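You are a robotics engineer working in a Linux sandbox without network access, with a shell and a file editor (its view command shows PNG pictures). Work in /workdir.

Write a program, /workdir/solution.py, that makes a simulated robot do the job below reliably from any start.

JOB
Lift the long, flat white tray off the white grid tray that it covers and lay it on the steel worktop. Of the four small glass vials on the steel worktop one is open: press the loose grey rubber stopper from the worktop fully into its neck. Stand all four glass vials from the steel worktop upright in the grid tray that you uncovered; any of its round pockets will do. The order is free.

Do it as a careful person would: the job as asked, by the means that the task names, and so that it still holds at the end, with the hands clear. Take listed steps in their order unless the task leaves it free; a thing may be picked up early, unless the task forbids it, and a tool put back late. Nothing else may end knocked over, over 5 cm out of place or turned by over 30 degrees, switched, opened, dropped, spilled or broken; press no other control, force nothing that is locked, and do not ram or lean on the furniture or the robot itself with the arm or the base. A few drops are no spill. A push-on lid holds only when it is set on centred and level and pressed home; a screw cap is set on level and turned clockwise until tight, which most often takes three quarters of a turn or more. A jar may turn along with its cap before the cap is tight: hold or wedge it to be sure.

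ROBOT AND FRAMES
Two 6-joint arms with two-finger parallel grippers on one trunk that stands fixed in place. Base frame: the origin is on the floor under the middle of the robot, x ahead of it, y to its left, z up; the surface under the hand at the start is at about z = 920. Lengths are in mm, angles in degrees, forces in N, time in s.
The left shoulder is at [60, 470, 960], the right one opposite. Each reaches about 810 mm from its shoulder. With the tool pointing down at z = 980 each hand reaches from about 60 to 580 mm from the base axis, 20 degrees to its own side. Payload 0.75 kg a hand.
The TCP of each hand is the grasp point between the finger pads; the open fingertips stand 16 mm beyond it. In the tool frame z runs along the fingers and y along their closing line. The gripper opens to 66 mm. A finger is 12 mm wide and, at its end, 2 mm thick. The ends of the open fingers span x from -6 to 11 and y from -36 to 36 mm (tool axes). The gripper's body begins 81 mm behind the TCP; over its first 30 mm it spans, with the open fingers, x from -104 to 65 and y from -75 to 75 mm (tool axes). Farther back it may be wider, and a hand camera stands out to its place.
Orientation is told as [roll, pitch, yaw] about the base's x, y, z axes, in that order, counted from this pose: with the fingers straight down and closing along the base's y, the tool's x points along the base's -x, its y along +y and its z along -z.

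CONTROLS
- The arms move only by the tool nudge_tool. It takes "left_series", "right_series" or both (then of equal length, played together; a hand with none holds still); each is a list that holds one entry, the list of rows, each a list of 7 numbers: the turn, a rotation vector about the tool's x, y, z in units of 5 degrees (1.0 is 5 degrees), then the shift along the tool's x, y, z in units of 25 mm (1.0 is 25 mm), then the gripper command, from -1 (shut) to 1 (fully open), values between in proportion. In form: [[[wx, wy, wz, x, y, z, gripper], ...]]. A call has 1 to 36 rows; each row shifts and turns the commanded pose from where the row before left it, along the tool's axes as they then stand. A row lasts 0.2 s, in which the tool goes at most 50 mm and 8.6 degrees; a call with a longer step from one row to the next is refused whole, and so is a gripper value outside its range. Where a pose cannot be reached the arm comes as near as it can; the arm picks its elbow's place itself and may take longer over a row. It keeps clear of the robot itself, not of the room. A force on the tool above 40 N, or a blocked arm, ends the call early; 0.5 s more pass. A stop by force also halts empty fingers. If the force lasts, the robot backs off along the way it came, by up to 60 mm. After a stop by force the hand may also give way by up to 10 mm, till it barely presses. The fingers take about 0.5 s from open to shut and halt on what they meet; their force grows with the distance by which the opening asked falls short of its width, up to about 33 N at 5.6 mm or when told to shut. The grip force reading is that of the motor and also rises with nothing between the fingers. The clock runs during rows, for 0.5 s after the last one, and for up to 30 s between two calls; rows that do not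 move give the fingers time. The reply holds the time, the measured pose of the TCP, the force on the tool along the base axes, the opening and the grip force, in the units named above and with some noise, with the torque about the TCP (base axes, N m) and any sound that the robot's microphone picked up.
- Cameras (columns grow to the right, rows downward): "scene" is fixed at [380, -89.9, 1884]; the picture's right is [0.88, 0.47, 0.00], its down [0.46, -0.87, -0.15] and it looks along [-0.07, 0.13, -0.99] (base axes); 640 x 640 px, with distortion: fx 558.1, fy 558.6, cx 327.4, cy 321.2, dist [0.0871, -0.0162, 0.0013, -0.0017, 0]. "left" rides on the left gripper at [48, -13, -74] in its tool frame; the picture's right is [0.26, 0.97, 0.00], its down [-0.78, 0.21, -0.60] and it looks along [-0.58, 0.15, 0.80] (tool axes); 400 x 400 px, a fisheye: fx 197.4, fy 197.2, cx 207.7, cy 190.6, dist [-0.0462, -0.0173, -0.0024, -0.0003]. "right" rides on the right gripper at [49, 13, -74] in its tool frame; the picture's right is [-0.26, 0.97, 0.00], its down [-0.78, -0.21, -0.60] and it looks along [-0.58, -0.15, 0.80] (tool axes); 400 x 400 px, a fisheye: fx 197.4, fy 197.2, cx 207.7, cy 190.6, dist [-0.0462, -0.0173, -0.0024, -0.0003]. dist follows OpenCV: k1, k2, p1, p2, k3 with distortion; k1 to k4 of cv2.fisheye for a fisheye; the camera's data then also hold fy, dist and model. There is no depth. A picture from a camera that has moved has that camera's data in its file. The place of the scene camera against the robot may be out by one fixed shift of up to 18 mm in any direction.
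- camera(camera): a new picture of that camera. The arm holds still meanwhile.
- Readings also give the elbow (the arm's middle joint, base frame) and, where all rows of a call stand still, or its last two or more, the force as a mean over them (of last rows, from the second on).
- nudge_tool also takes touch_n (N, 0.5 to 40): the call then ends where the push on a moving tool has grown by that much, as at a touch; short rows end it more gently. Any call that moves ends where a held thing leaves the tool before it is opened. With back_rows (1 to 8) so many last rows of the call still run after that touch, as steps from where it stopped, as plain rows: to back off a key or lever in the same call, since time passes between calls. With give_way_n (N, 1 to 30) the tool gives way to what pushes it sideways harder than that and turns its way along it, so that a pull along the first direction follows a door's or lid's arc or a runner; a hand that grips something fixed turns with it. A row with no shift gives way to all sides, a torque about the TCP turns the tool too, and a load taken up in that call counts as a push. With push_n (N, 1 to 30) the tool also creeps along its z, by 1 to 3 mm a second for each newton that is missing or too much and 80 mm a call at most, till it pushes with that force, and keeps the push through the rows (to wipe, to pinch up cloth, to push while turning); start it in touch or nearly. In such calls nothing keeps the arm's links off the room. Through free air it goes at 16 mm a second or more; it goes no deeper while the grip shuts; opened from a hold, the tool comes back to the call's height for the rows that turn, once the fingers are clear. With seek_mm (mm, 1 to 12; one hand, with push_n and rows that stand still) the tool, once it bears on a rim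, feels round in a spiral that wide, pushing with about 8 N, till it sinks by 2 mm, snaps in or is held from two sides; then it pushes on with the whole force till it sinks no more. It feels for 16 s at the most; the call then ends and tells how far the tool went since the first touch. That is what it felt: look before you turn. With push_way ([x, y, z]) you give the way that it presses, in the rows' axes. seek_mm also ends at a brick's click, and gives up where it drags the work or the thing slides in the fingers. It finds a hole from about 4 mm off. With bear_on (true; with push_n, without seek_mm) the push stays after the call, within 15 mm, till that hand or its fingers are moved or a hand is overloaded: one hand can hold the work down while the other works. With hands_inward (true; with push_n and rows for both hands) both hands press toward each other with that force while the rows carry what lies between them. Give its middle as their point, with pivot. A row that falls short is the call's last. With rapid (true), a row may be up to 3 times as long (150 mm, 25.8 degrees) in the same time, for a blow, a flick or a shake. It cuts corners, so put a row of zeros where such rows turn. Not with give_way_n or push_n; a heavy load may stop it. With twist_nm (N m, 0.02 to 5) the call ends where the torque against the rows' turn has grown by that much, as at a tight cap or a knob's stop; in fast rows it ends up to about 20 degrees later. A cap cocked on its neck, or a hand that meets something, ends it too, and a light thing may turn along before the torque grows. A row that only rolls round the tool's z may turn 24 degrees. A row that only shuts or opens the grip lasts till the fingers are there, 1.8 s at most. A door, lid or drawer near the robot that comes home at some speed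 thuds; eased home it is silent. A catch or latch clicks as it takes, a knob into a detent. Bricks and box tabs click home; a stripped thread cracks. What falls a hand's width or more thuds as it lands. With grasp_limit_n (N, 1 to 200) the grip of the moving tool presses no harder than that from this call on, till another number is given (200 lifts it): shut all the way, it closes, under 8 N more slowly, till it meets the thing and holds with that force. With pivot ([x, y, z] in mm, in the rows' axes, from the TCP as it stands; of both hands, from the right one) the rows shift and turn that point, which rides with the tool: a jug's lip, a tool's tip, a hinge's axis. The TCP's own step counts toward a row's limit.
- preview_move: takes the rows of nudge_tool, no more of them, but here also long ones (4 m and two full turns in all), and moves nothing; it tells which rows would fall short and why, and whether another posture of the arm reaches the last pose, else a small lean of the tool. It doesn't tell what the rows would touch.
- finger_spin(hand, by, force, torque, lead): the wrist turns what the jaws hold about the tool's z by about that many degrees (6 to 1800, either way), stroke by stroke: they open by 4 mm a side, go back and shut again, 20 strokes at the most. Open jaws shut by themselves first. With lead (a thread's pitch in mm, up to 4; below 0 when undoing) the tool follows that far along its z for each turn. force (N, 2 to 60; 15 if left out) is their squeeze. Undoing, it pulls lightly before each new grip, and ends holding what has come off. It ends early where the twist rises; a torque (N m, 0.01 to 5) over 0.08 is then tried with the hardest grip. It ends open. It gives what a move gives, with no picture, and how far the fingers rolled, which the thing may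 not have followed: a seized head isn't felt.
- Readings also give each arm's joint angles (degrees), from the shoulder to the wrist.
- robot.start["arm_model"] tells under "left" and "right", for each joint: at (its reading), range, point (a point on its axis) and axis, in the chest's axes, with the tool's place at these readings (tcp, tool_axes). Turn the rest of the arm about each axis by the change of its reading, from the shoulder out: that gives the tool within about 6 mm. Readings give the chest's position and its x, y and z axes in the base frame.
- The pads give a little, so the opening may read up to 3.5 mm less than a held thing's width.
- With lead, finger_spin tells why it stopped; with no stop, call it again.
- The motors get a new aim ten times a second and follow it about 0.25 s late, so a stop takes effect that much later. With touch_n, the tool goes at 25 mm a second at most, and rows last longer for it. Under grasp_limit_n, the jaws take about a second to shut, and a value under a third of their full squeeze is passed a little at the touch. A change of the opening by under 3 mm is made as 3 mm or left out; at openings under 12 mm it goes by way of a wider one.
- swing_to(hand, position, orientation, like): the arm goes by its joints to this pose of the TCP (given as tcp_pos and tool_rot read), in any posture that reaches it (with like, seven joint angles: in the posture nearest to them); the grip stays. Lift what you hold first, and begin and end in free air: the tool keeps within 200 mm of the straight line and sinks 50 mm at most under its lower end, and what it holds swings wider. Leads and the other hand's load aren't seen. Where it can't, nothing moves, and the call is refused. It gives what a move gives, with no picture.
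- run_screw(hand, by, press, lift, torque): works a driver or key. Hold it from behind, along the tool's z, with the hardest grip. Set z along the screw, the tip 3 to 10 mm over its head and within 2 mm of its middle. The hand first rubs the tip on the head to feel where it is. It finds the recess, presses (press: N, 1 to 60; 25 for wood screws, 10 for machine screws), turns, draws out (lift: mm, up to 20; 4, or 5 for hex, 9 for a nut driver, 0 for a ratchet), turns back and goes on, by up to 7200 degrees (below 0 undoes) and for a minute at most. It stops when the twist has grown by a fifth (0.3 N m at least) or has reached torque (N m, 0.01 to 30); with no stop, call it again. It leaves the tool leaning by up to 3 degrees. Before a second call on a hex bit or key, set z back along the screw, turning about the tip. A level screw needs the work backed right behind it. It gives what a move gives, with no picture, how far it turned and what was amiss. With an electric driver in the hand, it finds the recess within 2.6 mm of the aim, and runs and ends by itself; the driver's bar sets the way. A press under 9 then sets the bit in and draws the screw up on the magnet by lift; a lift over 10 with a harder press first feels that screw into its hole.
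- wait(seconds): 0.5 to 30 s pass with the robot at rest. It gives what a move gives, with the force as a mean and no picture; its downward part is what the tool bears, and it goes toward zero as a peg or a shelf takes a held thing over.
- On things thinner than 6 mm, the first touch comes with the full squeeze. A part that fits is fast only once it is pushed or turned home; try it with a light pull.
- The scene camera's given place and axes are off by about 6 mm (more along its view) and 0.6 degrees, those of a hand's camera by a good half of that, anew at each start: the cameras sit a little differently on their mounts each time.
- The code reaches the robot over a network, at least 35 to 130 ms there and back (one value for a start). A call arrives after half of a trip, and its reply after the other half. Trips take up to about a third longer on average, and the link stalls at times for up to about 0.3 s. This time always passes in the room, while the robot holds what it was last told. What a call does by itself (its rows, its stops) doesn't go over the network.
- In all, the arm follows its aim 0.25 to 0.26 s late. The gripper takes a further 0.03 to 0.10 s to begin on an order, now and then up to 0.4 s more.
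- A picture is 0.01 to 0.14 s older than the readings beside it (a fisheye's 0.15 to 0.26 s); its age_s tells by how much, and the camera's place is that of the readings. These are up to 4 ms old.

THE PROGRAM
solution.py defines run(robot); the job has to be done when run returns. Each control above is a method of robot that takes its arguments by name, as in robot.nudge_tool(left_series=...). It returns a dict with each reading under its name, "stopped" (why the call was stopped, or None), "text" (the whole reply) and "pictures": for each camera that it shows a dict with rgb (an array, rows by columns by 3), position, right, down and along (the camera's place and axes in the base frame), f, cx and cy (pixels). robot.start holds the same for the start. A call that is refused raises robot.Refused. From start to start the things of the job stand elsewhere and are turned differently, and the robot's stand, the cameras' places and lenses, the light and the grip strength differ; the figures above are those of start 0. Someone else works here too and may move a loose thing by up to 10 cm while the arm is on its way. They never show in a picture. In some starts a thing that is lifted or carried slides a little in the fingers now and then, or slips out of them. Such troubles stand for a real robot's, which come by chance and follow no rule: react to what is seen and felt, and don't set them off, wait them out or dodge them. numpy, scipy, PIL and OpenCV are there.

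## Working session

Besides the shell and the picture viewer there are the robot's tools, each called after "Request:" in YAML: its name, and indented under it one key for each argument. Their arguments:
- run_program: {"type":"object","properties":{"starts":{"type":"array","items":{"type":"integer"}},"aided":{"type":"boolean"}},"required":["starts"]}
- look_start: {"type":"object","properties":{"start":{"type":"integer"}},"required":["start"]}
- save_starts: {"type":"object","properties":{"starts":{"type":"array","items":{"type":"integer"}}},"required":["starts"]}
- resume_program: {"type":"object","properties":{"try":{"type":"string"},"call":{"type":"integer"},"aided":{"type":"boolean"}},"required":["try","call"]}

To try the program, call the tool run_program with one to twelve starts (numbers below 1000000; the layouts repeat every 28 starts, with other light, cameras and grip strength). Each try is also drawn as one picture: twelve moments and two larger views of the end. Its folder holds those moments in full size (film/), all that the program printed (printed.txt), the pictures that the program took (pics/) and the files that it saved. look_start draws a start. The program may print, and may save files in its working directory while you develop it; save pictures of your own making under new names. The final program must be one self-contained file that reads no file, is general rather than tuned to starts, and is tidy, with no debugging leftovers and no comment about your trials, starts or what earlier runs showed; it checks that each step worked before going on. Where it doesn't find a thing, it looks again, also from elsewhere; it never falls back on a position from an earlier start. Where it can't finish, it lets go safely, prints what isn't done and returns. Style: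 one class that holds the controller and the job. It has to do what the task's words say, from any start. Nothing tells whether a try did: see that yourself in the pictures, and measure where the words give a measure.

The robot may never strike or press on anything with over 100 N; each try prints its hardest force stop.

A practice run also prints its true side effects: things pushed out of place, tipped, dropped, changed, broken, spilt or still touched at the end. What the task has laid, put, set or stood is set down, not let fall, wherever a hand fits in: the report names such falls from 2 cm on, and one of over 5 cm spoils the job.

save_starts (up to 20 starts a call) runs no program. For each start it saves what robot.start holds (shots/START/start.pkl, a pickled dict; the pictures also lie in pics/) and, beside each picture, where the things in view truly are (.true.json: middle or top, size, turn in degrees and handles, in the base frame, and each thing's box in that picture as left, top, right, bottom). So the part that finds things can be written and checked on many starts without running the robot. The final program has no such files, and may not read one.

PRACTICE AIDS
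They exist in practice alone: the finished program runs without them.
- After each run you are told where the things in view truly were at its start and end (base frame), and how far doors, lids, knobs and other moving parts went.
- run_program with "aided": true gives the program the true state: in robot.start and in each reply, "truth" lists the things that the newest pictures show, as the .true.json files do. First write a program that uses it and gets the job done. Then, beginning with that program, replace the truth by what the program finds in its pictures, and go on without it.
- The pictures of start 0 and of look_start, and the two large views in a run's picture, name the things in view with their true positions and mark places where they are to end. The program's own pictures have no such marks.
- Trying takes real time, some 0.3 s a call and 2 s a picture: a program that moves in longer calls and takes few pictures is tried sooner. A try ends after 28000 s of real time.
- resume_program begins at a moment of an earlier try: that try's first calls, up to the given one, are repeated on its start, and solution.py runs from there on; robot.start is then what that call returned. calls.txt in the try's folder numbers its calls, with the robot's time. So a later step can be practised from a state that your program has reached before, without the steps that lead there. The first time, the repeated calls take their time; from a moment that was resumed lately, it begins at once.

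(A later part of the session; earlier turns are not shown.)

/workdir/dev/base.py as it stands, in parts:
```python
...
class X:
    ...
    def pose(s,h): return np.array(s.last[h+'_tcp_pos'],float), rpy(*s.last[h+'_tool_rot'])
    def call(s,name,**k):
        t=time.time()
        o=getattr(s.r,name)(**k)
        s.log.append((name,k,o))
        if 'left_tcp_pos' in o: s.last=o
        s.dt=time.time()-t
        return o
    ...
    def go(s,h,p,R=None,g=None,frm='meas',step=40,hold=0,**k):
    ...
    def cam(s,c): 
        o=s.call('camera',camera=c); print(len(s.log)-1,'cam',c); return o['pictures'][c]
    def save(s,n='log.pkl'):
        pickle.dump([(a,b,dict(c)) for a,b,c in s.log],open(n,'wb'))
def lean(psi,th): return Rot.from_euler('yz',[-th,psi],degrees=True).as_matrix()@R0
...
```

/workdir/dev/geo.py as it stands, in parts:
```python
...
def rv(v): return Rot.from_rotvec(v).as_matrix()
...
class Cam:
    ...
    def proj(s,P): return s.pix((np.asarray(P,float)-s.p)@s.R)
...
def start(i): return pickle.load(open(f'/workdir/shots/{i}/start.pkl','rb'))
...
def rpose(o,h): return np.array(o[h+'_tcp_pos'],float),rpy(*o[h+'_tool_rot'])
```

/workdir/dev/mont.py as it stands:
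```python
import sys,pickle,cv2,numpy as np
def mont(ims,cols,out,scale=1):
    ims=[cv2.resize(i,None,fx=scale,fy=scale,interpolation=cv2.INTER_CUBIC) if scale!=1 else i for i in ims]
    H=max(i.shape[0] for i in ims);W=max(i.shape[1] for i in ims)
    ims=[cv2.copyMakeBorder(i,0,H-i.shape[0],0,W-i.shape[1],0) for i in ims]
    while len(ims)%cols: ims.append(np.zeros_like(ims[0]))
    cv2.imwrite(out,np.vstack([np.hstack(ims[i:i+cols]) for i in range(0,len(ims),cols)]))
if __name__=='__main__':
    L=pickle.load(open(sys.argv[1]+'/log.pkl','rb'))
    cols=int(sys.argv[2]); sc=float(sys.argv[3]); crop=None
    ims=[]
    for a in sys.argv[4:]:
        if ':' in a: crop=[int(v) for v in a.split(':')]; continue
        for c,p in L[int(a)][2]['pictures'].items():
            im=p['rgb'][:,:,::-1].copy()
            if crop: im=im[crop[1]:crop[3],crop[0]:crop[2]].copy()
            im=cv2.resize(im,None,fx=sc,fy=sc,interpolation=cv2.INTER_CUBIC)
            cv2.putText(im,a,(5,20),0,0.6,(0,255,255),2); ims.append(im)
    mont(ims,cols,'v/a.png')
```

Request:
run_program:
  starts: [3]
  aided: true

```text
start 3: the program ran to its end; ended at 32 s after 22 calls; force stops 0; side effects: none; picture: runs/005_start3/film.png
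truly, at the start (base frame, mm): flat white tray middle [430.0, 50.0, 957.0], turned -90.0 degrees; steel worktop top [426.0, 197.0, 920.0], turned -90.0 degrees; glass vial middle [440.0, -212.0, 944.0], turned 170.0 degrees; side grid tray middle [430.0, 50.0, 934.0], turned -90.0 degrees; stoppered vial middle [530.0, 250.0, 944.0], turned -90.0 degrees; stoppered vial middle [520.0, -150.0, 944.0], turned -90.0 degrees; stoppered vial middle [360.0, -250.0, 944.0], turned -90.0 degrees; rubber stopper middle [360.0, -250.0, 966.0], turned -90.0 degrees; rubber stopper middle [330.0, -150.0, 925.0], turned -90.0 degrees; rubber stopper middle [520.0, -150.0, 966.0], turned -90.0 degrees; rubber stopper middle [530.0, 250.0, 966.0], turned -90.0 degrees
truly, at the end (base frame, mm): flat white tray middle [370.0, 421.0, 929.0], turned -87.0 degrees; steel worktop top [426.0, 197.0, 920.0], turned -90.0 degrees; glass vial middle [440.0, -212.0, 944.0], turned 170.0 degrees; side grid tray middle [430.0, 50.0, 934.0], turned -90.0 degrees; stoppered vial middle [530.0, 250.0, 944.0], turned -90.0 degrees; stoppered vial middle [520.0, -150.0, 944.0], turned -90.0 degrees; stoppered vial middle [360.0, -250.0, 944.0], turned -90.0 degrees; rubber stopper middle [330.0, -150.0, 925.0], turned -90.0 degrees; rubber stopper middle [360.0, -250.0, 966.0], turned -90.0 degrees; rubber stopper middle [520.0, -150.0, 966.0], turned -90.0 degrees; rubber stopper middle [530.0, 250.0, 966.0], turned -90.0 degrees; lane stop peg middle [670.0, 355.0, 928.0], slid to 0.0 (shut 0.0, open 25.0)
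truly, parts that move: lane stop peg slides from 0 (shut) to 25 (open) mm: 0 at the start, 0 to 0 on the way, 0 at the end
1 go right [ 300. -200. 1100.] t 2.6 [301.2, -197.1, 1096.7] [-0.2, -44.1, 50.1] F [6.7, 9.7, 5.5] w 66.0 0.3 None 0.8s
2 go left [ 395.   50. 1020.] t 6.0 [394.3, 52.1, 1025.3] [0.1, -15.1, -89.7] F [-8.2, 8.2, -0.7] w 59.1 0.0 None 1.0s
3 go left [395.  50. 990.] t 8.0 [396.2, 49.0, 994.5] [0.5, -15.7, -90.2] F [3.1, -3.5, 7.6] w 59.1 0.1 None 0.8s
4 go right [ 300.  -80. 1010.] t 10.2 [297.6, -86.1, 1017.5] [-0.1, -45.7, 50.0] F [-5.1, -12.0, -1.1] w 66.0 0.0 None 0.7s
5 go left [395.  50. 955.] t 12.8 [394.1, 50.5, 976.0] [-0.2, -14.9, -90.2] F [-16.3, 16.5, -7.4] w 59.1 0.0 stopped in row 10 (left hand): the force on the tool changed by as much as was asked; the commanded pose now lies on the row's line, as far along as the tool got 1.1s
6 cam left
7 cam right
8 go left [394.1  50.5 976. ] t 14.6 [393.7, 50.2, 976.3] [0.1, -14.8, -90.8] F [-5.0, 7.4, -0.4] w 21.3 31.7 None 1.2s
9 cam left
10 go left [ 394.1   50.5 1001. ] t 17.4 [393.4, 50.6, 997.3] [-0.6, -14.3, -89.3] F [-15.7, 17.6, -11.4] w 10.2 31.2 None 1.8s
11 cam left
12 cam right
13 cam scene
    {'name': 'flat white tray', 'centre': [434.0, 52.0, 971.0], 'size': [322.0, 94.0, 18.0], 'yaw': -87.0, 'tilt': 5, 'foot_top_z': [957.0, 985.0]}
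14  t 19.3 [393.7, 50.4, 997.7] [-0.6, -14.4, -89.3] F [-14.1, 15.4, -9.4] w 10.2 30.4 None 0.8s
15 go left [330.  430.  997.7] t 24.3 [329.7, 427.2, 991.7] [-0.7, -15.8, -89.2] F [15.1, -1.9, -2.5] w 10.2 31.2 None 2.9s
16 cam left
17 cam scene
{'name': 'flat white tray', 'centre': [372.0, 419.0, 970.0], 'size': [322.0, 94.0, 18.0], 'yaw': -86.0, 'tilt': 6, 'foot_top_z': [944.0, 996.0]}
18 go left [330. 430. 925.] t 27.9 [327.7, 430.4, 962.3] [0.2, -15.8, -90.4] F [-4.2, -2.5, -5.7] w 10.2 31.2 stopped in row 14 (left hand): the force on the tool changed by as much as was asked; the commanded pose now lies on the row's line, as far along as the tool got 1.7s
19 cam left
{'name': 'flat white tray', 'centre': [371.0, 422.0, 940.0], 'size': [322.0, 94.0, 18.0], 'yaw': -87.0, 'tilt': 5, 'foot_top_z': [920.0, 961.0]}
20 go left [327.7 430.4 962.3] t 29.6 [327.2, 430.1, 962.2] [-0.1, -15.4, -89.8] F [-0.8, 0.5, -5.5] w 52.8 0.1 None 0.5s
21 go left [ 327.7  430.4 1062.3] t 31.6 [328.7, 430.3, 1058.1] [-0.7, -14.9, -89.7] F [0.7, -0.3, -9.4] w 52.8 0.0 None 0.7s
22 cam scene
{'name': 'flat white tray', 'centre': [370.0, 421.0, 929.0], 'size': [322.0, 94.0, 18.0], 'yaw': -87.0, 'tilt': 0, 'foot_top_z': [920.0, 938.0]}
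```

```bash
cd /workdir; python3 dev/mont.py runs/005_start3 3 1.6 50:30:350:310 6 9 11 7 12 19
```

```text
(no output)
```

View /workdir/v/a.png

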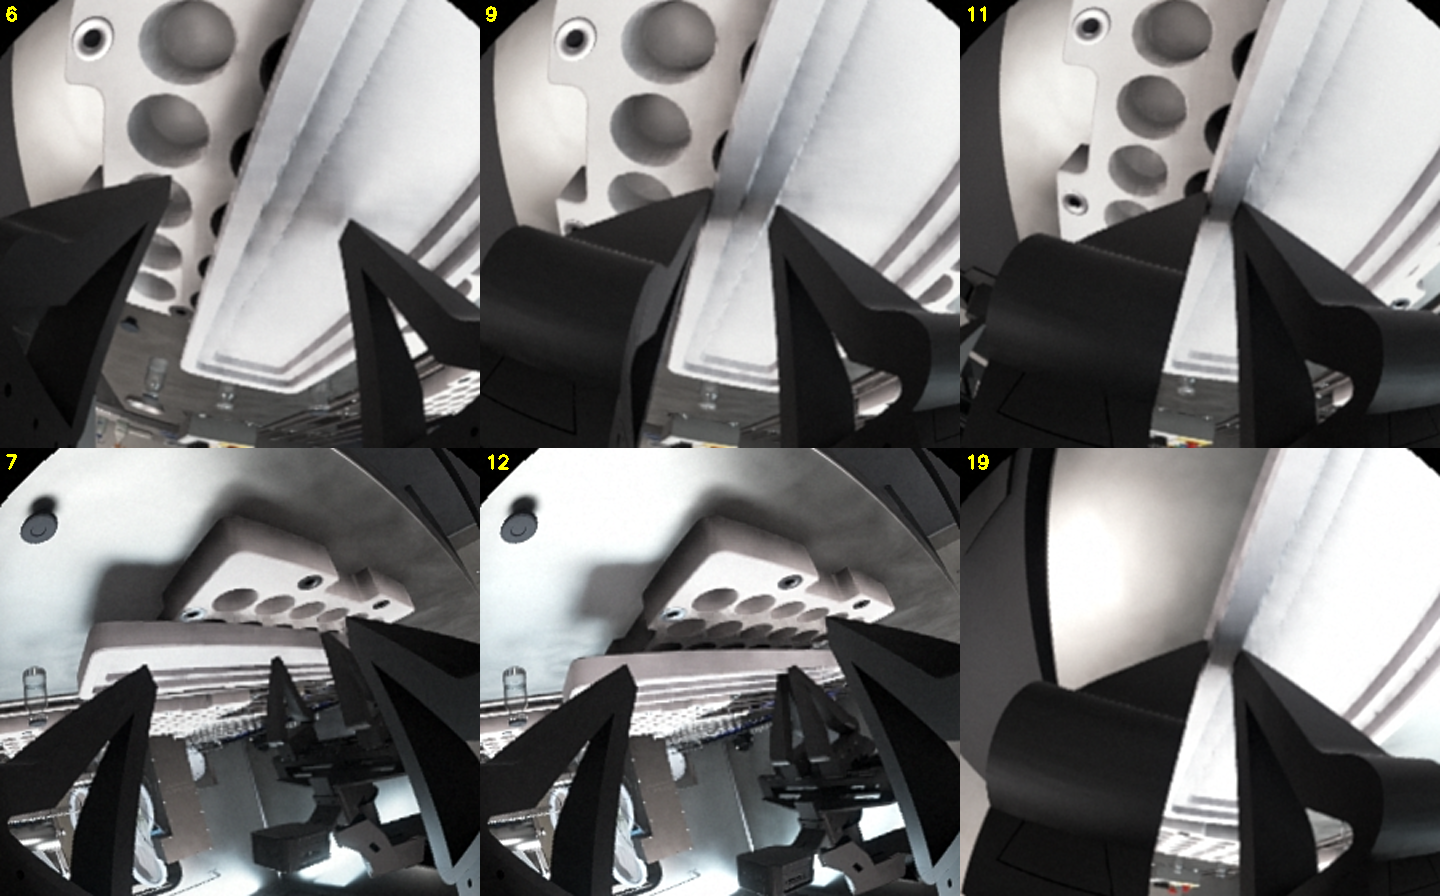

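```bash
cd /workdir; tail -3 runs/005_start3/calls.txt; cat >> dev/base.py <<'E'
SH={'left':np.array([60,470.]),'right':np.array([60,-470.])}
def radial(h,p): d=np.array(p[:2])-SH[h]; return np.degrees(np.arctan2(d[1],d[0]))
def rmax(z,th): t=np.radians(th); return np.sqrt(598**2-(z-960+200*np.cos(t))**2)+200*np.sin(t)
def calib(x,h,n,G,seed):
    rng=np.random.default_rng(seed); sg=1 if h=='left' else -1; k=0; P=[]
    while len(P)<n:
        p=np.array([rng.uniform(280,520),G[1]+sg*rng.uniform(-20,260),rng.uniform(1025,1100)]); th=rng.uniform(0,35)
        if np.linalg.norm(p[:2]-SH[h])>rmax(p[2],th)-8 or np.linalg.norm(p[:2]-SH[h])<380: continue
        psi=radial(h,p)
        if rng.random()<0.35: psi+=rng.uniform(-35,35)
        P.append((p,psi,th))
    for p,psi,th in P:
        x.go(h,p,lean(psi,th),step=25,hold=2); x.cam(h)
E
cat dev/base.py > solution.py; cat >> solution.py <<'E'
def run(robot):
    x=X(robot)
    try:
        x.go('left',[250,450,1120],lean(-30,0),g=1)
        x.go('right',[300,-200,1100],lean(50,20)); x.cam('scene')
        calib(x,'right',30,[430,50],1)
        for g in [0.5,0,-0.3,-0.6,-1,1]:
            x.go('right',x.pose('right')[0],g=g,hold=4); x.cam('right')
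        x.go('right',[250,-450,1120],lean(30,0),g=1)
        calib(x,'left',30,[430,50],2)
        for g in [0.5,0,-0.3,-0.6,-1,1]:
            x.go('left',x.pose('left')[0],g=g,hold=4); x.cam('left')
    finally:
        x.save()
E
```

```text
20 29.6 s nudge_tool
21 31.6 s nudge_tool
22 31.7 s camera
```

Request:
resume_program:
  try: "005_start3"
  call: 21
  aided: true

```text
start 3: the program ran to its end; ended at 194 s after 148 calls; force stops 0; side effects: none; picture: runs/006_start3/film.png
truly, at the start (base frame, mm): flat white tray middle [430.0, 50.0, 957.0], turned -90.0 degrees; steel worktop top [426.0, 197.0, 920.0], turned -90.0 degrees; glass vial middle [440.0, -212.0, 944.0], turned 170.0 degrees; side grid tray middle [430.0, 50.0, 934.0], turned -90.0 degrees; stoppered vial middle [530.0, 250.0, 944.0], turned -90.0 degrees; stoppered vial middle [520.0, -150.0, 944.0], turned -90.0 degrees; stoppered vial middle [360.0, -250.0, 944.0], turned -90.0 degrees; rubber stopper middle [360.0, -250.0, 966.0], turned -90.0 degrees; rubber stopper middle [330.0, -150.0, 925.0], turned -90.0 degrees; rubber stopper middle [520.0, -150.0, 966.0], turned -90.0 degrees; rubber stopper middle [530.0, 250.0, 966.0], turned -90.0 degrees
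truly, at the end (base frame, mm): flat white tray middle [370.0, 421.0, 929.0], turned -87.0 degrees; steel worktop top [426.0, 197.0, 920.0], turned -90.0 degrees; glass vial middle [504.0, -221.0, 944.0], turned 172.0 degrees; side grid tray middle [430.0, 50.0, 934.0], turned -90.0 degrees; stoppered vial middle [530.0, 250.0, 944.0], turned -90.0 degrees; stoppered vial middle [520.0, -150.0, 944.0], turned -90.0 degrees; stoppered vial middle [360.0, -250.0, 944.0], turned -90.0 degrees; rubber stopper middle [330.0, -150.0, 925.0], turned -90.0 degrees; steel dish middle [330.0, -610.0, 929.0], turned -90.0 degrees; rubber stopper middle [530.0, 250.0, 966.0], turned -90.0 degrees; rubber stopper middle [360.0, -250.0, 966.0], turned -90.0 degrees; rubber stopper middle [520.0, -150.0, 966.0], turned -90.0 degrees; outfeed switch middle [478.0, -710.0, 991.0], turned to 0.0 degrees (shut 0.0, open 60.0); main switch middle [552.0, -625.0, 991.0], turned to 60.0 degrees (shut 0.0, open 60.0); turntable switch middle [478.0, -794.0, 991.0], turned to 0.0 degrees (shut 0.0, open 60.0)
truly, parts that move: lane stop peg slides from 0 (shut) to 25 (open) mm: 0 at the start, 0 to 0 on the way, 0 at the end; infeed switch turns from 0 (shut) to 60 (open) degrees: 0 at the start, 0 to 0 on the way, 0 at the end; doser plunger slides from 0 (shut) to 20 (open) mm: -0 at the start, -0 to -0 on the way, -0 at the end; outfeed switch turns from 0 (shut) to 60 (open) degrees: 0 at the start, 0 to 0 on the way, 0 at the end; main switch turns from 0 (shut) to 60 (open) degrees: 60 at the start, 60 to 60 on the way, 60 at the end; turntable switch turns from 0 (shut) to 60 (open) degrees: 0 at the start, 0 to 0 on the way, 0 at the end; fill button slides from 0 (shut) to 4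 (open) mm: -0 at the start, -0 to -0 on the way, -0 at the end
4.6 1071. ] t 158.1 [391.5, 114.9, 1066.5] [0.2, -9.0, -47.5] F [9.6, -10.8, 7.9] w 66.0 0.0 None 0.7s
114 cam left
115 go left [ 440.5  282.9 1090. ] t 161.0 [439.4, 280.4, 1086.3] [-0.5, -26.9, 7.3] F [13.4, -9.6, 7.3] w 66.0 0.0 None 1.1s
116 cam left
117 go left [ 427.5   54.1 1044.1] t 164.1 [426.8, 60.5, 1054.7] [1.2, -22.8, -48.7] F [-14.8, 17.2, -9.8] w 66.0 0.0 None 1.0s
118 cam left
119 go left [ 387.2  255.3 1086.8] t 167.0 [389.9, 250.7, 1078.9] [-0.4, -18.7, -33.4] F [11.8, -8.3, 4.9] w 66.0 0.0 None 1.0s
120 cam left
121 go left [ 326.2  183.6 1046.7] t 168.9 [325.1, 187.2, 1051.7] [0.3, -4.4, -18.6] F [-9.4, 11.7, -8.7] w 66.0 0.0 None 0.6s
122 cam left
123 go left [ 441.    87.4 1044.3] t 171.4 [438.4, 85.7, 1044.9] [-0.1, -16.1, -44.8] F [-17.3, 16.8, -10.2] w 66.0 0.0 None 0.8s
124 cam left
125 go left [ 433.8  130.8 1077.3] t 173.1 [435.8, 129.0, 1076.3] [-0.3, -3.2, -42.4] F [-5.9, 4.0, -2.0] w 66.0 0.1 None 0.6s
126 cam left
127 go left [ 421.2  205.4 1077. ] t 175.4 [423.9, 203.9, 1068.1] [-1.0, -30.0, -60.3] F [15.0, -8.7, 7.1] w 66.0 0.1 None 0.7s
128 cam left
129 go left [ 373.7  189.3 1097. ] t 177.1 [372.6, 191.0, 1092.7] [0.6, -24.9, -41.6] F [2.3, -1.4, -7.4] w 66.0 0.1 None 0.5s
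130 cam left
131 go left [ 350.9  212.3 1096.4] t 178.8 [346.4, 214.8, 1108.3] [0.0, -7.0, -41.8] F [-11.2, 10.1, -10.7] w 66.0 0.0 None 0.6s
132 cam left
133 go left [ 442.6  168.1 1093.5] t 180.9 [441.0, 168.5, 1091.5] [0.1, -25.1, -38.5] F [-13.5, 9.4, -8.8] w 66.0 0.0 None 0.7s
134 cam left
135 go left [ 306.8   84.8 1029.9] t 183.4 [310.6, 81.5, 1023.4] [0.4, -28.1, -57.2] F [11.3, -13.9, 4.0] w 66.0 0.0 None 0.8s
136 cam left
137 go left [ 310.6   81.5 1023.4] t 185.1 [310.4, 81.2, 1022.4] [0.0, -29.0, -57.5] F [10.0, -14.8, 3.6] w 49.8 0.1 None 0.5s
138 cam left
139 go left [ 310.4   81.2 1022.4] t 186.8 [310.7, 80.7, 1023.0] [0.0, -29.4, -57.5] F [6.7, -11.4, 3.0] w 33.0 0.1 None 0.6s
140 cam left
141 go left [ 310.7   80.7 1023. ] t 188.5 [312.1, 82.9, 1023.0] [0.1, -29.1, -57.0] F [0.1, 2.7, -6.1] w 22.8 0.0 None 0.6s
142 cam left
143 go left [ 312.1   82.9 1023. ] t 190.2 [310.7, 81.7, 1023.4] [-0.3, -29.2, -57.3] F [-1.8, 1.8, -5.5] w 12.9 0.1 None 0.5s
144 cam left
145 go left [ 310.7   81.7 1023.4] t 191.9 [311.0, 82.5, 1023.7] [-0.1, -29.0, -57.4] F [-2.7, 4.8, -5.1] w 0.0 24.0 None 0.5s
146 cam left
147 go left [ 311.    82.5 1023.7] t 193.6 [311.9, 83.1, 1024.1] [0.2, -29.0, -57.5] F [1.6, -1.3, -1.9] w 65.7 0.0 None 0.5s
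148 cam left
```

```bash
cd /workdir; python3 dev/mont.py runs/006_start3 4 1 5 9 13 17 21 25 29 33 85 91 97 103
```

```text
(no output)
```

View /workdir/v/a.png

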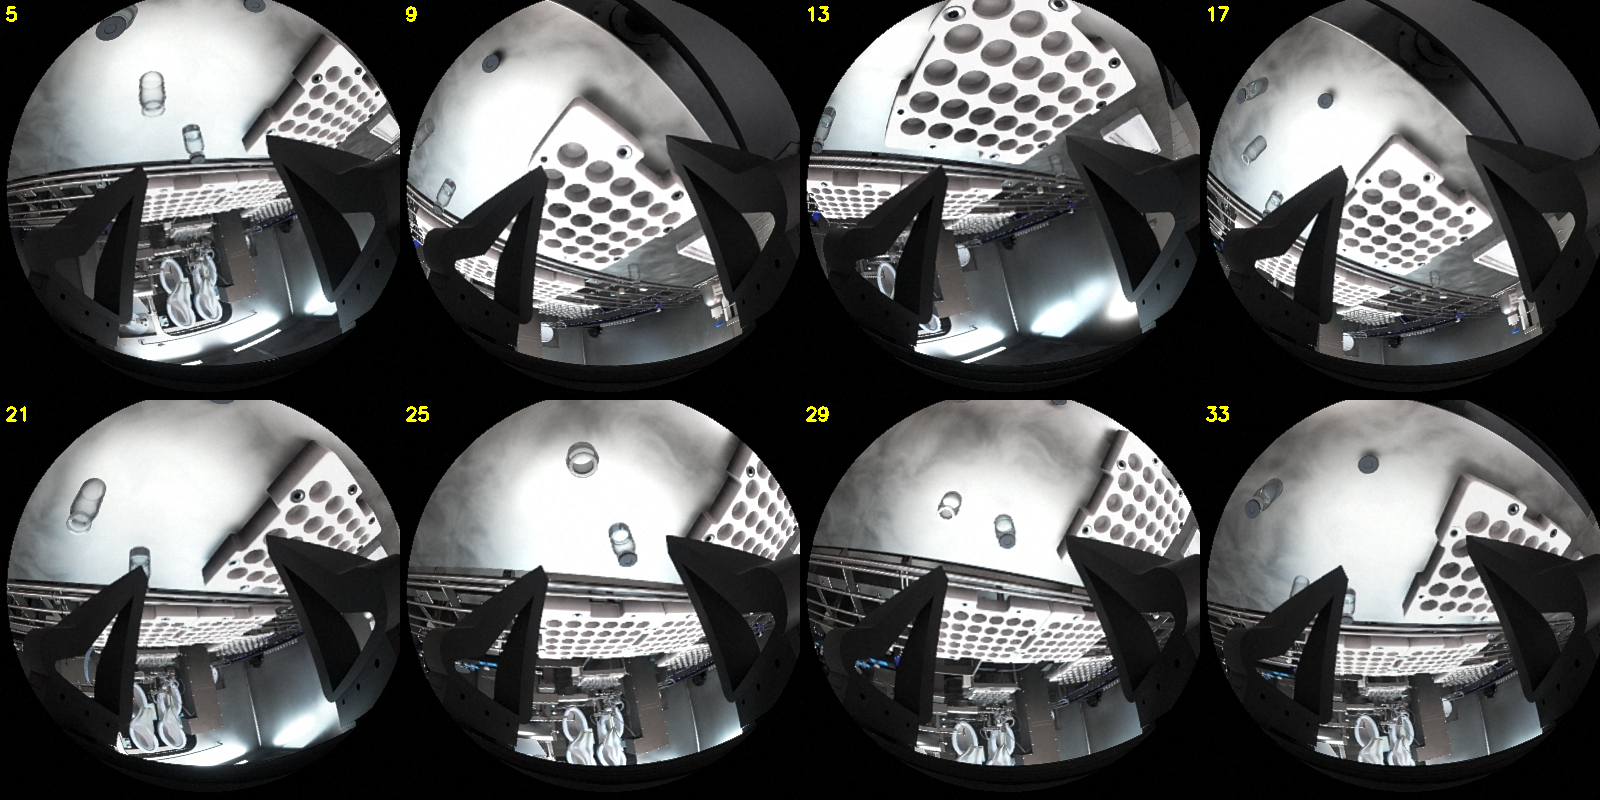

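```bash
cd /workdir; cat > dev/gridfit.py <<'E'
from geo import *
import copy
PX,PY,PR=36.4,32.5,13.9
def pockets(px=PX,py=PY): return np.array([[i*px,j*py,0] for i in range(-2,3) for j in np.arange(-2.5,3)])
def gray(c): return c.rgb.astype(np.float32).mean(2)
def samp(g,uv,order=1):
    sh=uv.shape[:-1]; uv=uv.reshape(-1,2)
    return map_coordinates(g,[uv[:,1],uv[:,0]],order=order,cval=np.nan).reshape(sh)
def moved(c,x,piv):
    d=copy.copy(c); Q=rv(x[:3]); d.R=Q@c.R; d.p=piv+Q@(c.p-piv)+x[3:6]; return d
def coarse(c,G,piv,span=7):
    g=cv2.GaussianBlur(gray(c),(0,0),1.0); g[g<55]=np.nan
    P=pockets()+G; a=np.arange(4)*np.pi/2+np.pi/4
    ins=P[:,None]+6*np.c_[np.cos(a),np.sin(a),0*a]; out=P[:,None]+np.c_[np.sign(np.cos(a))*PX/2,np.sign(np.sin(a))*PY/2,0*a]*0.85
    pts=np.concatenate([ins,out],1)
    r=np.radians(np.arange(-span,span+.1,1.)); H=np.stack(np.meshgrid(r,r,r,indexing='ij'),-1).reshape(-1,3)
    Q=Rot.from_rotvec(H).as_matrix()
    loc=np.einsum('hji,pkj->hpki',Q,pts-piv)+piv
    v=samp(g,c.proj(loc))
    d=(v[...,4:].min(-1)-v[...,:4].max(-1))/255
    s=np.nansum(np.clip(d,-0.1,0.2),1)
    i=s.argmax(); return moved(c,np.r_[H[i],0,0,0],piv),s[i]
def edges(c,g,P,r,reach,n=20):
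    a=np.arange(n)*2*np.pi/n; u=np.c_[np.cos(a),np.sin(a),0*a]; t=np.c_[-u[:,1],u[:,0],0*a]
    X=(P[:,None]+r*u).reshape(-1,3); U=np.tile(u,(len(P),1)); T=np.tile(t,(len(P),1))
    p=c.proj(X); tv=c.proj(X+0.1*T)-p; nv=np.c_[tv[:,1],-tv[:,0]]; nv/=np.linalg.norm(nv,axis=1)[:,None]
    nv*=np.sign(((c.proj(X+0.1*U)-p)*nv).sum(1))[:,None]
    s=np.arange(-reach-1,reach+1.01,0.25); pr=samp(g,p[:,None]+s[:,None]*nv[:,None])
    d=pr[:,4:]-pr[:,:-4]; s=s[2:-2]; ok=np.isfinite(d).all(1); d=np.nan_to_num(d)
    k=d[:,2:-2].argmax(1)+2; I=np.arange(len(d)); a0,b0,c0=d[I,k-2],d[I,k],d[I,k+2]
    off=s[k]+0.5*np.clip(0.5*(a0-c0)/(a0-2*b0+c0-1e-6),-1,1)
    ok&=(b0>8)&(np.nan_to_num(pr).min(1)>50)&(b0>=a0)&(b0>=c0)
    return np.repeat(np.arange(len(P)),n)[ok],U[ok],(p+off[:,None]*nv)[ok],nv[ok]
def refine(c,G,piv,P=None,r=PR):
    g=cv2.GaussianBlur(gray(c),(0,0),0.6); P=(pockets() if P is None else P)+G
    for reach in [4,3,2,1.5,1.5]:
        I,U,uv,nv=edges(c,g,P,r,reach); X=P[I]+r*U
        if len(I)<30: return None
        f=lambda x:((moved(c,x,piv).proj(X)-uv)*nv).sum(1)+x[6]
        o=least_squares(f,np.zeros(7),loss='cauchy',f_scale=reach/5,x_scale=[.01]*3+[1]*4)
        c=moved(c,o.x,piv)
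    e=f(np.r_[np.zeros(6),o.x[6]])
    return c,dict(n=len(e),inl=int((abs(e)<0.4).sum()),mad=np.median(abs(e)),bias=o.x[6],I=I,U=U,uv=uv,nv=nv,e=e)
def shots(run):
    L=pickle.load(open(f'/workdir/runs/{run}/log.pkl','rb')); last=L[0][2]
    for i,(n,k,o) in enumerate(L):
        if 'left_tcp_pos' in o: last=o
        if n=='camera': yield i,k['camera'],Cam(o['pictures'][k['camera']]),last
E
cat > /tmp/t.py <<'E'
import sys,time; sys.path.insert(0,'dev')
from gridfit import *
np.set_printoptions(precision=1,suppress=True,linewidth=200,sign=' ')
G=np.array([430,50,948.]); out=[]
for i,h,c,o in shots('006_start3'):
    if h=='scene': continue
    p,R=rpose(o,h)
    c1,s=coarse(c,G,p); r=refine(c1,G,p)
    if r is None: print(i,'fail');continue
    c2,info=r; Q=c2.R@c.R.T; dp=c2.p+Q@(p-c.p)-p
    print(i,h[0],p,np.array(o[h+'_tool_rot']),'s%.1f n%d/%d mad%.2f b%.2f'%(s,info['inl'],info['n'],info['mad'],info['bias']),'rot(tool)',R.T@np.degrees(Rot.from_matrix(Q).as_rotvec()),'dp',dp)
    out.append((i,h,c,c2,o,info))
pickle.dump(out,open('/tmp/fit6.pkl','wb'))
E
time python3 /tmp/t.py
```

```text
5 r [ 400.5 -197.8 1051.9] [  0.8 -34.6  32.9] s3.9 n481/515 mad0.14 b-0.19 rot(tool) [-1.9 -0.9  4.3] dp [ 1.   1.8  2. ]
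7 r [ 464.   -81.3 1043.5] [ -0.1 -27.2  40.4] s4.3 n488/521 mad0.12 b0.10 rot(tool) [-2.3 -1.1  3.7] dp [ 0.   1.1  2.5]
9 r [ 313.4  -41.7 1029.5] [-0.3 -8.1 59.3] s4.7 n469/521 mad0.15 b-0.13 rot(tool) [-2.9 -1.1  2.7] dp [-1.7  3.   2.2]
11 r [ 348.4  -62.3 1096.4] [  0.  -32.9  55.3] s6.0 n563/600 mad0.15 b-0.04 rot(tool) [-2.3 -1.4  3.8] dp [-0.3  1.1  3.2]
13 r [ 405.6  -11.1 1051.9] [  0.3 -35.6  52.8] s5.0 n536/586 mad0.14 b0.18 rot(tool) [-2.  -1.3  4. ] dp [ 0.5  0.2  3.8]
15 r [ 313.3 -100.5 1075. ] [ -0.1 -20.4  55.4] s5.2 n527/578 mad0.17 b-0.19 rot(tool) [-2.6 -1.2  3.3] dp [-1.5  2.7  2.4]
17 r [ 286.7  -83.4 1068.8] [-0.1 -3.3 59.4] s5.6 n543/581 mad0.15 b-0.20 rot(tool) [-2.9 -1.1  2.3] dp [-2.6  3.4  1.5]
19 r [ 479.6  -92.3 1043.5] [  0.1 -29.   42. ] s4.1 n485/512 mad0.14 b0.06 rot(tool) [-2.2 -1.3  3.7] dp [ 0.4  1.1  2.8]
21 r [ 409.8 -140.9 1023.4] [  0.3 -27.6  43.2] s1.9 n311/337 mad0.14 b-0.08 rot(tool) [-2.  -1.3  4.1] dp [ 0.3  2.2  2.7]
23 r [ 297.3 -168.6 1092.5] [ -0.6 -31.7  51.9] s4.3 n454/509 mad0.17 b-0.28 rot(tool) [-2.2 -1.1  3.8] dp [-1.3  2.3  3.2]
25 r [ 469.  -199.7 1043.4] [  0.5 -17.4  33.4] s2.6 n377/400 mad0.14 b-0.20 rot(tool) [-2.6 -1.1  3.4] dp [ 0.3  2.2  2.3]
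27 r [ 386.3  -94.7 1012.6] [  0.  -21.6  48.9] s2.7 n324/384 mad0.18 b-0.13 rot(tool) [-2.4 -1.2  3.8] dp [ 0.1  2.7  2.3]
29 r [ 474.1 -181.6 1087.9] [  0.5 -10.3  35.1] s3.8 n409/445 mad0.13 b-0.10 rot(tool) [-2.7 -1.2  2.5] dp [-0.9  2.7  1.7]
31 r [ 332.8 -161.4 1019.6] [ -0.8 -27.4  40.1] s1.6 n206/233 mad0.18 b-0.30 rot(tool) [-1.9 -0.4  4. ] dp [-0.7  1.8  2.9]
33 r [ 352.9 -126.  1049.6] [  0.5 -15.4  33.2] s1.5 n258/288 mad0.16 b-0.13 rot(tool) [-2.7 -0.3  3.2] dp [-0.5  2.7  1. ]
35 r [ 450.8 -113.2 1056.8] [  0.2 -29.7  41.4] s4.6 n524/548 mad0.14 b0.03 rot(tool) [-2.2 -1.2  3.8] dp [ 0.   1.3  2.7]
37 r [ 349.6 -139.8 1062.3] [ 0.  -3.  49.3] s3.5 n393/428 mad0.15 b-0.17 rot(tool) [-3.  -1.1  2.5] dp [-1.3  3.6  0.8]
39 r [ 379.8 -114.3 1063. ] [ -0.2 -20.9  48.3] s3.4 n388/435 mad0.17 b-0.12 rot(tool) [-2.5 -1.3  3.4] dp [-0.5  2.9  1.8]
41 r [  306.9     8.6  1059.8] [ -0.6 -12.5  67.9] s4.2 n450/484 mad0.15 b-0.02 rot(tool) [-2.8 -1.4  2.5] dp [-2.   1.9  3.2]
43 r [ 511.  -142.5 1075.6] [  0.2 -25.4  36. ] s3.5 n418/434 mad0.13 b0.01 rot(tool) [-2.4 -1.1  3.3] dp [ 0.   1.7  2.7]
45 r [  403.2     6.2  1041.7] [ -0.3 -18.8  54.4] s4.9 n506/571 mad0.14 b0.09 rot(tool) [-2.7 -1.3  2.8] dp [-0.7  1.4  2.8]
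47 r [ 353.4 -137.9 1054.4] [ 0.  -4.1 48.5] s3.5 n374/405 mad0.13 b-0.15 rot(tool) [-2.9 -1.1  2.6] dp [-1.6  3.7  1.2]
49 r [ 441.5  -82.6 1063. ] [  0.1 -15.   45.7] s3.5 n431/460 mad0.13 b-0.05 rot(tool) [-2.7 -1.3  2.7] dp [-1.   2.2  2.1]
51 r [ 435.6  -37.8 1051.2] [ -0.2 -17.3  48.7] s4.4 n488/532 mad0.13 b0.08 rot(tool) [-2.8 -1.3  2.8] dp [-0.7  1.8  1.8]
53 r [ 331.1 -177.9 1018.6] [-0.1 -9.8 46.7] s2.9 n339/374 mad0.15 b-0.30 rot(tool) [-2.7 -1.1  3.2] dp [-0.7  4.5  1. ]
55 r [ 343.  -170.6 1071.4] [  0.2 -27.9  46.6] s3.0 n348/392 mad0.17 b-0.23 rot(tool) [-2.1 -1.2  3.8] dp [-0.6  3.5  2.2]
57 r [ 365.5 -144.9 1034.4] [ -0.1 -17.2  46.9] s2.4 n283/307 mad0.13 b-0.26 rot(tool) [-2.7 -1.1  3.4] dp [-0.1  3.5  1.5]
59 r [ 375.2 -147.1 1061.7] [  0.  -28.6  45.7] s3.2 n380/421 mad0.16 b-0.14 rot(tool) [-2.1 -1.3  4. ] dp [-0.3  2.7  2.5]
61 r [ 406.7 -105.7 1036.9] [ 0.2 -8.  46.6] s2.2 n307/327 mad0.15 b-0.08 rot(tool) [-2.8 -1.3  2.7] dp [-0.9  3.1  1.1]
63 r [ 410.9  -50.9 1081.9] [ -0.1 -31.6  49.9] s5.6 n572/596 mad0.12 b0.09 rot(tool) [-2.3 -1.3  3.7] dp [-0.3  1.2  2.9]
65 r [ 410.5  -51.  1081.3] [ -0.2 -33.3  50. ] s5.5 n566/595 mad0.12 b0.08 rot(tool) [-2.2 -1.3  3.8] dp [-0.   0.6  3.1]
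67 r [ 410.5  -51.  1080.3] [ -0.1 -33.4  49.9] s5.3 n558/591 mad0.12 b0.06 rot(tool) [-2.2 -1.3  3.8] dp [ 0.2  0.7  3.1]
69 r [ 410.1  -50.8 1080.7] [  0.  -33.5  49.9] s5.5 n575/599 mad0.12 b0.07 rot(tool) [-2.1 -1.3  3.8] dp [-0.   0.8  3.1]
71 r [ 410.1  -50.4 1081.5] [  0.1 -33.7  49.8] s5.3 n572/598 mad0.12 b0.07 rot(tool) [-2.2 -1.3  3.8] dp [ 0.1  0.7  3.1]
73 r [ 409.2  -51.2 1081.5] [  0.1 -33.3  49.8] s5.7 n562/599 mad0.13 b0.06 rot(tool) [-2.2 -1.4  3.8] dp [-0.1  0.7  2.7]
75 r [ 409.6  -51.6 1081.9] [ -0.1 -33.3  50. ] s5.5 n566/598 mad0.12 b0.09 rot(tool) [-2.2 -1.3  3.8] dp [-0.1  0.7  2.8]
78 l [  341.1   114.8  1084.9] [  0.3  -2.8 -51.2] s4.9 n512/549 mad0.11 b-0.17 rot(tool) [ 2.3  2.  -2.1] dp [-2.6  4.1 -1.3]
80 l [  450.     83.   1028.9] [  0.2  -9.1 -45.1] s4.5 n491/535 mad0.14 b0.11 rot(tool) [ 2.3  1.8 -2.4] dp [-2.1  4.1 -2. ]
82 l [  423.3    69.   1040.8] [ -0.1 -22.1 -48.1] s5.1 n527/577 mad0.14 b0.11 rot(tool) [ 2.   1.7 -3.4] dp [-1.8  4.2 -3.8]
84 l [  431.9   299.2  1079.1] [ -0.8 -14.9 -34.9] s2.3 n316/343 mad0.14 b-0.22 rot(tool) [ 2.9  1.3 -3.1] dp [-2.  -0.  -1.7]
86 l [  401.5   280.9  1083.8] [ -0.3 -10.9 -29.3] s2.2 n275/294 mad0.14 b-0.18 rot(tool) [ 2.6  1.9 -2.8] dp [-1.9  0.6 -1.4]
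88 l [  389.3   227.1  1038.5] [ 0.  -4.6 -9.3] s2.2 n277/309 mad0.14 b-0.07 rot(tool) [ 1.4  3.1 -2.7] dp [-2.   2.  -1.4]
90 l [  442.5   265.5  1057.9] [  0.1 -11.9 -27.7] s2.9 n375/406 mad0.16 b-0.17 rot(tool) [ 2.6  2.  -3. ] dp [-2.   0.9 -2.1]
92 l [  426.    271.4  1067.2] [  0.  -32.2 -28.9] s4.9 n540/582 mad0.14 b-0.22 rot(tool) [ 1.8  1.8 -4.1] dp [-0.9  1.5 -3.3]
94 l [  477.5   172.7  1085.8] [  0.2 -13.1 -35.7] s4.6 n521/545 mad0.12 b-0.05 rot(tool) [ 2.4  1.9 -2.5] dp [-2.3  2.5 -1.8]
96 l [  334.6    57.5  1016.9] [  0.2 -23.2 -56.6] s4.0 n457/506 mad0.14 b-0.00 rot(tool) [ 1.7  1.8 -3.8] dp [-0.8  5.1 -4.1]
98 l [  489.8   262.2  1051.2] [ -1.5 -33.3 -24.8] s2.3 n293/324 mad0.13 b-0.19 rot(tool) [ 1.8  1.9 -4.2] dp [-0.3  2.  -3.5]
100 l [  467.3   144.7  1050.5] [  0.5  -7.8 -31.4] s4.0 n465/494 mad0.13 b0.04 rot(tool) [ 2.2  2.2 -2.3] dp [-2.3  3.2 -2. ]
102 l [  307.7    36.9  1086.6] [  0.7  -3.3 -60.2] s4.3 n471/498 mad0.12 b-0.12 rot(tool) [ 2.3  1.9 -1.8] dp [-1.8  6.4 -1.5]
104 l [  399.3   201.1  1055.1] [ -0.7 -31.5 -38.4] s3.8 n457/487 mad0.14 b-0.10 rot(tool) [ 1.6  1.7 -4.1] dp [-1.1  2.4 -3.3]
106 l [  414.8   206.7  1069.8] [ -0.7 -35.  -23. ] s4.2 n510/566 mad0.14 b-0.10 rot(tool) [ 0.7  2.5 -4.1] dp [-0.4  3.9 -4.9]
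108 l [  413.9    41.2  1046.1] [  0.4 -32.1 -50.4] s5.0 n495/547 mad0.13 b0.14 rot(tool) [ 1.5  1.8 -3.8] dp [-0.3  4.7 -4.6]
110 l [  284.6   109.3  1018.8] [ -0.3 -28.6 -89.1] s1.7 n368/390 mad0.13 b-0.07 rot(tool) [ 2.4 -0.5 -3.8] dp [-1.4  3.2 -0.7]
112 l [  369.3   134.3  1069.8] [  0.   -0.9 -67.5] s4.7 n523/550 mad0.12 b-0.15 rot(tool) [ 2.9  0.9 -2.2] dp [-3.   3.8 -1.2]
114 l [  391.5   114.9  1066.5] [  0.2  -9.  -47.5] s4.3 n486/521 mad0.13 b-0.08 rot(tool) [ 2.2  1.9 -2.6] dp [-2.8  3.9 -2.2]
116 l [  439.4   280.4  1086.3] [ -0.5 -26.9   7.3] s0.8 n114/125 mad0.12 b-0.06 rot(tool) [ 0.4  3.6 -3.3] dp [-0.1  3.  -5.5]
118 l [  426.8    60.5  1054.7] [  1.2 -22.8 -48.7] s5.4 n545/575 mad0.11 b0.10 rot(tool) [ 1.9  1.8 -3.2] dp [-1.6  4.3 -3.8]
120 l [  389.9   250.7  1078.9] [ -0.4 -18.7 -33.4] s2.1 n316/339 mad0.13 b-0.19 rot(tool) [ 2.2  2.  -3.3] dp [-2.5  1.3 -1.4]
122 l [  325.1   187.2  1051.7] [  0.3  -4.4 -18.6] s1.4 n218/239 mad0.12 b-0.22 rot(tool) [ 1.   3.1 -2.8] dp [-2.8  2.7 -0.8]
124 l [  438.4    85.7  1044.9] [ -0.1 -16.1 -44.8] s4.7 n517/561 mad0.14 b0.07 rot(tool) [ 2.2  1.8 -2.9] dp [-2.2  4.  -2.8]
126 l [  435.8   129.   1076.3] [ -0.3  -3.2 -42.4] s3.9 n476/495 mad0.12 b-0.06 rot(tool) [ 2.3  1.9 -1.8] dp [-2.3  3.6 -1.1]
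128 l [  423.9   203.9  1068.1] [ -1.  -30.  -60.3] s4.1 n499/536 mad0.13 b-0.14 rot(tool) [ 2.4  0.  -3.7] dp [-2.   1.  -0.2]
130 l [  372.6   191.   1092.7] [  0.6 -24.9 -41.6] s4.3 n474/509 mad0.12 b-0.16 rot(tool) [ 2.   1.9 -3.5] dp [-2.2  2.2 -3.4]
132 l [  346.4   214.8  1108.3] [  0.   -7.  -41.8] s3.1 n361/390 mad0.14 b-0.27 rot(tool) [ 2.4  2.1 -2.4] dp [-3.   1.9 -0.5]
134 l [  441.    168.5  1091.5] [  0.1 -25.1 -38.5] s5.2 n555/572 mad0.11 b-0.09 rot(tool) [ 2.   1.9 -3.4] dp [-2.1  2.6 -2.8]
136 l [  310.6    81.5  1023.4] [  0.4 -28.1 -57.2] s2.9 n445/484 mad0.15 b-0.08 rot(tool) [ 1.5  1.8 -4. ] dp [-0.3  4.9 -4.5]
138 l [  310.4    81.2  1022.4] [  0.  -29.  -57.5] s3.3 n421/466 mad0.17 b-0.09 rot(tool) [ 1.5  1.8 -4. ] dp [-0.3  4.8 -4.2]
140 l [  310.7    80.7  1023. ] [  0.  -29.4 -57.5] s2.6 n372/412 mad0.16 b-0.06 rot(tool) [ 1.4  1.7 -4. ] dp [-0.1  4.8 -4.7]
142 l [  312.1    82.9  1023. ] [  0.1 -29.1 -57. ] s2.4 n340/375 mad0.15 b-0.06 rot(tool) [ 1.4  1.8 -4.1] dp [-0.   4.8 -4.4]
144 l [  310.7    81.7  1023.4] [ -0.3 -29.2 -57.3] s2.4 n311/343 mad0.14 b-0.04 rot(tool) [ 1.4  1.8 -4.1] dp [-0.1  4.9 -4.7]
146 l [  311.     82.5  1023.7] [ -0.1 -29.  -57.4] s2.6 n296/321 mad0.14 b-0.04 rot(tool) [ 1.4  1.8 -4.1] dp [-0.4  4.6 -4.5]
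148 l [  311.9    83.1  1024.1] [  0.2 -29.  -57.5] s3.6 n443/494 mad0.15 b-0.14 rot(tool) [ 1.4  1.7 -4. ] dp [-0.3  4.9 -4.8]
real	0m15.189s
user	0m13.685s
sys	0m1.516s
```

```bash
cd /workdir; cat > /tmp/t2.py <<'E'
import sys,time; sys.path.insert(0,'dev')
from gridfit import *
np.set_printoptions(precision=2,suppress=True,linewidth=200,sign=' ')
D=pickle.load(open('/tmp/fit6.pkl','rb')); st=start(3); G=np.array([430,50,948.])
S=[]
for i,h,c,c2,o,info in D:
    A=Arm(st,h); p,R=rpose(o,h); q=A.ik(p,R,rq(o,h)); _,_,P,AX=A.fk(q,True)
    k=abs(info['e'])<0.6; k[::2]=False
    # gravity lever terms about each joint
    lev=np.array([[np.cross(m-P[j],[0,0,-1.])@AX[j] for m in [(P[1]+P[2])/2,(P[2]+P[4])/2,(P[4]*.6+p*.4)]] for j in range(6)])
    W=np.array([[0,0,0],[.8,1.0,1.0],[0,1.0,1.0],[0,0,1.0],[0,0,1.0],[0,0,0]])
    S.append(dict(i=i,h=h,c=c,c2=c2,p=p,R=R,P=P,AX=AX,q=q,tau=(lev*W).sum(1)/100,I=info['I'][k],U=info['U'][k],uv=info['uv'][k],nv=info['nv'][k],F=np.array(o[h+'_wrist_force'])))
def camof(s,x):
    dq=np.radians(x[:6]+x[12:18]*s['tau']); c=copy.copy(s['c'])
    c.p=c.p+s['R']@x[6:9]; c.R=s['R']@rv(np.radians(x[9:12]))@s['R'].T@c.R
    for j in range(5,-1,-1):
        Q=rv(s['AX'][j]*dq[j]); c.p=s['P'][j]+Q@(c.p-s['P'][j]); c.R=Q@c.R
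    Q=rv(np.radians(x[21:24])); c.p=Q@(c.p-G)+G+x[18:21]; c.R=Q@c.R
    return c
def run(free,label):
    def unpack(y):
        X=np.zeros((2,24)); X[:,free]=y[4:].reshape(2,-1); return X
    def f(y):
        X=unpack(y); P=pockets(y[0],y[1])+G; r=[]
        for s in S:
            c=camof(s,X[int(s['h']=='right')])
            r.append(((c.proj(P[s['I']]+y[2]*s['U'])-s['uv'])*s['nv']).sum(1)+y[3])
        return np.r_[np.concatenate(r),y[4:]*0.05]
    o=least_squares(f,np.r_[PX,PY,PR,0,np.zeros(2*len(free))],loss='soft_l1',f_scale=0.5,max_nfev=15)
    X=unpack(o.x); print(label,'rms',np.sqrt((o.fun**2).mean()),o.x[:4]); 
    for k,h in enumerate(['left','right']):
        print(h,'dq',X[k,:6],'cam',X[k,6:12],'sag',X[k,12:18],'base',X[k,18:])
        E=[]
        for s in S:
            if s['h']!=h: continue
            c=camof(s,X[k]); c2=s['c2']; t=s['c'].R.T@(s['p']-s['c'].p)
            E.append(np.r_[c2.p+c2.R@t-c.p-c.R@t,np.degrees(Rot.from_matrix(c2.R@c.R.T).as_rotvec())])
        print('   per-picture dev',np.std(E,0),np.abs(E).max(0))
run(list(range(12)),'offsets+mount')
run(list(range(12))+[13,14,15,16],'+sag')
run(list(range(12))+[18,19,20],'+shift')
run(list(range(12))+[13,14,15,16,18,19,20,21,22,23],'+all')
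E
time python3 /tmp/t2.py
```

```text
offsets+mount rms 0.3775392569525774 [36.35 32.44 14.39 -0.38]
left dq [-1.08  0.38 -0.27  2.55  1.75  2.68] cam [-0.24  1.67 -0.42  0.25  0.04  0.79] sag [ 0.  0.  0.  0.  0.  0.] base [ 0.  0.  0.  0.  0.  0.]
   per-picture dev [ 1.03  0.78  0.59  0.12  0.22  0.09] [ 3.94  1.79  1.26  0.46  0.54  0.47]
right dq [-0.79 -0.11 -0.27  2.67 -0.11  1.69] cam [ 0.48  0.13  1.45 -0.24 -0.66  0.02] sag [ 0.  0.  0.  0.  0.  0.] base [ 0.  0.  0.  0.  0.  0.]
   per-picture dev [ 0.36  0.5   0.49  0.1   0.06  0.07] [ 0.71  1.25  1.49  0.28  0.14  0.2 ]
+sag rms 0.35881016052707265 [36.37 32.45 14.42 -0.39]
left dq [-1.04  0.64  0.92  2.48  1.5   2.12] cam [-0.07  1.13 -2.59  0.27  0.11  0.24] sag [ 0.   -0.01 -0.23 -1.06 -0.25  0.  ] base [ 0.  0.  0.  0.  0.  0.]
   per-picture dev [ 0.99  0.75  0.66  0.12  0.23  0.1 ] [ 3.7   2.22  1.42  0.37  0.67  0.45]
right dq [-0.82  0.01  0.2   2.67  0.29  1.57] cam [-1.16  0.78 -0.79 -0.22 -1.23  0.1 ] sag [ 0.    0.   -0.05  2.14 -0.53  0.  ] base [ 0.  0.  0.  0.  0.  0.]
   per-picture dev [ 0.39  0.44  0.51  0.08  0.06  0.08] [ 0.97  0.98  1.27  0.36  0.17  0.2 ]
+shift rms 0.2664838831822517 [36.43 32.55 14.42 -0.38]
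left dq [-0.55  0.25 -0.07  2.6   1.78  0.12] cam [ 0.22 -2.38  1.36  0.06 -0.09 -1.87] sag [ 0.  0.  0.  0.  0.  0.] base [ 5.48  3.64  2.02  0.    0.    0.  ]
   per-picture dev [ 0.38  0.26  0.53  0.12  0.21  0.07] [ 0.97  1.    1.19  0.3   0.54  0.19]
right dq [-0.88 -0.16 -0.18  2.65 -0.46  3.61] cam [-1.44 -1.68  0.32 -0.27 -0.36 -1.94] sag [ 0.  0.  0.  0.  0.  0.] base [-2.74 -1.54 -1.33  0.    0.    0.  ]
   per-picture dev [ 0.35  0.46  0.46  0.1   0.06  0.07] [ 1.    1.18  1.02  0.28  0.16  0.15]
+all rms 0.2558647596461811 [36.4  32.46 14.41 -0.38]
left dq [-1.11  0.17 -0.18  2.6   1.72  1.14] cam [-0.21 -0.25  0.15  0.19  0.12 -0.89] sag [ 0.    0.01  0.01 -0.43 -0.12  0.  ] base [ 0.58 -0.44  0.13  0.25 -0.33 -0.43]
   per-picture dev [ 0.63  0.32  0.47  0.11  0.23  0.08] [ 2.79  1.25  1.34  0.37  0.88  0.21]
right dq [-0.72 -0.08 -0.18  2.66 -0.26  1.04] cam [-0.55  0.3  -0.15 -0.19 -0.45  0.65] sag [ 0.    0.01 -0.01 -0.14 -0.24  0.  ] base [-0.28 -0.49 -0.01  0.21 -0.02 -0.08]
   per-picture dev [ 0.35  0.41  0.4   0.1   0.07  0.07] [ 0.77  0.78  1.35  0.27  0.18  0.18]
real	0m22.142s
user	0m29.609s
sys	0m0.249s
```

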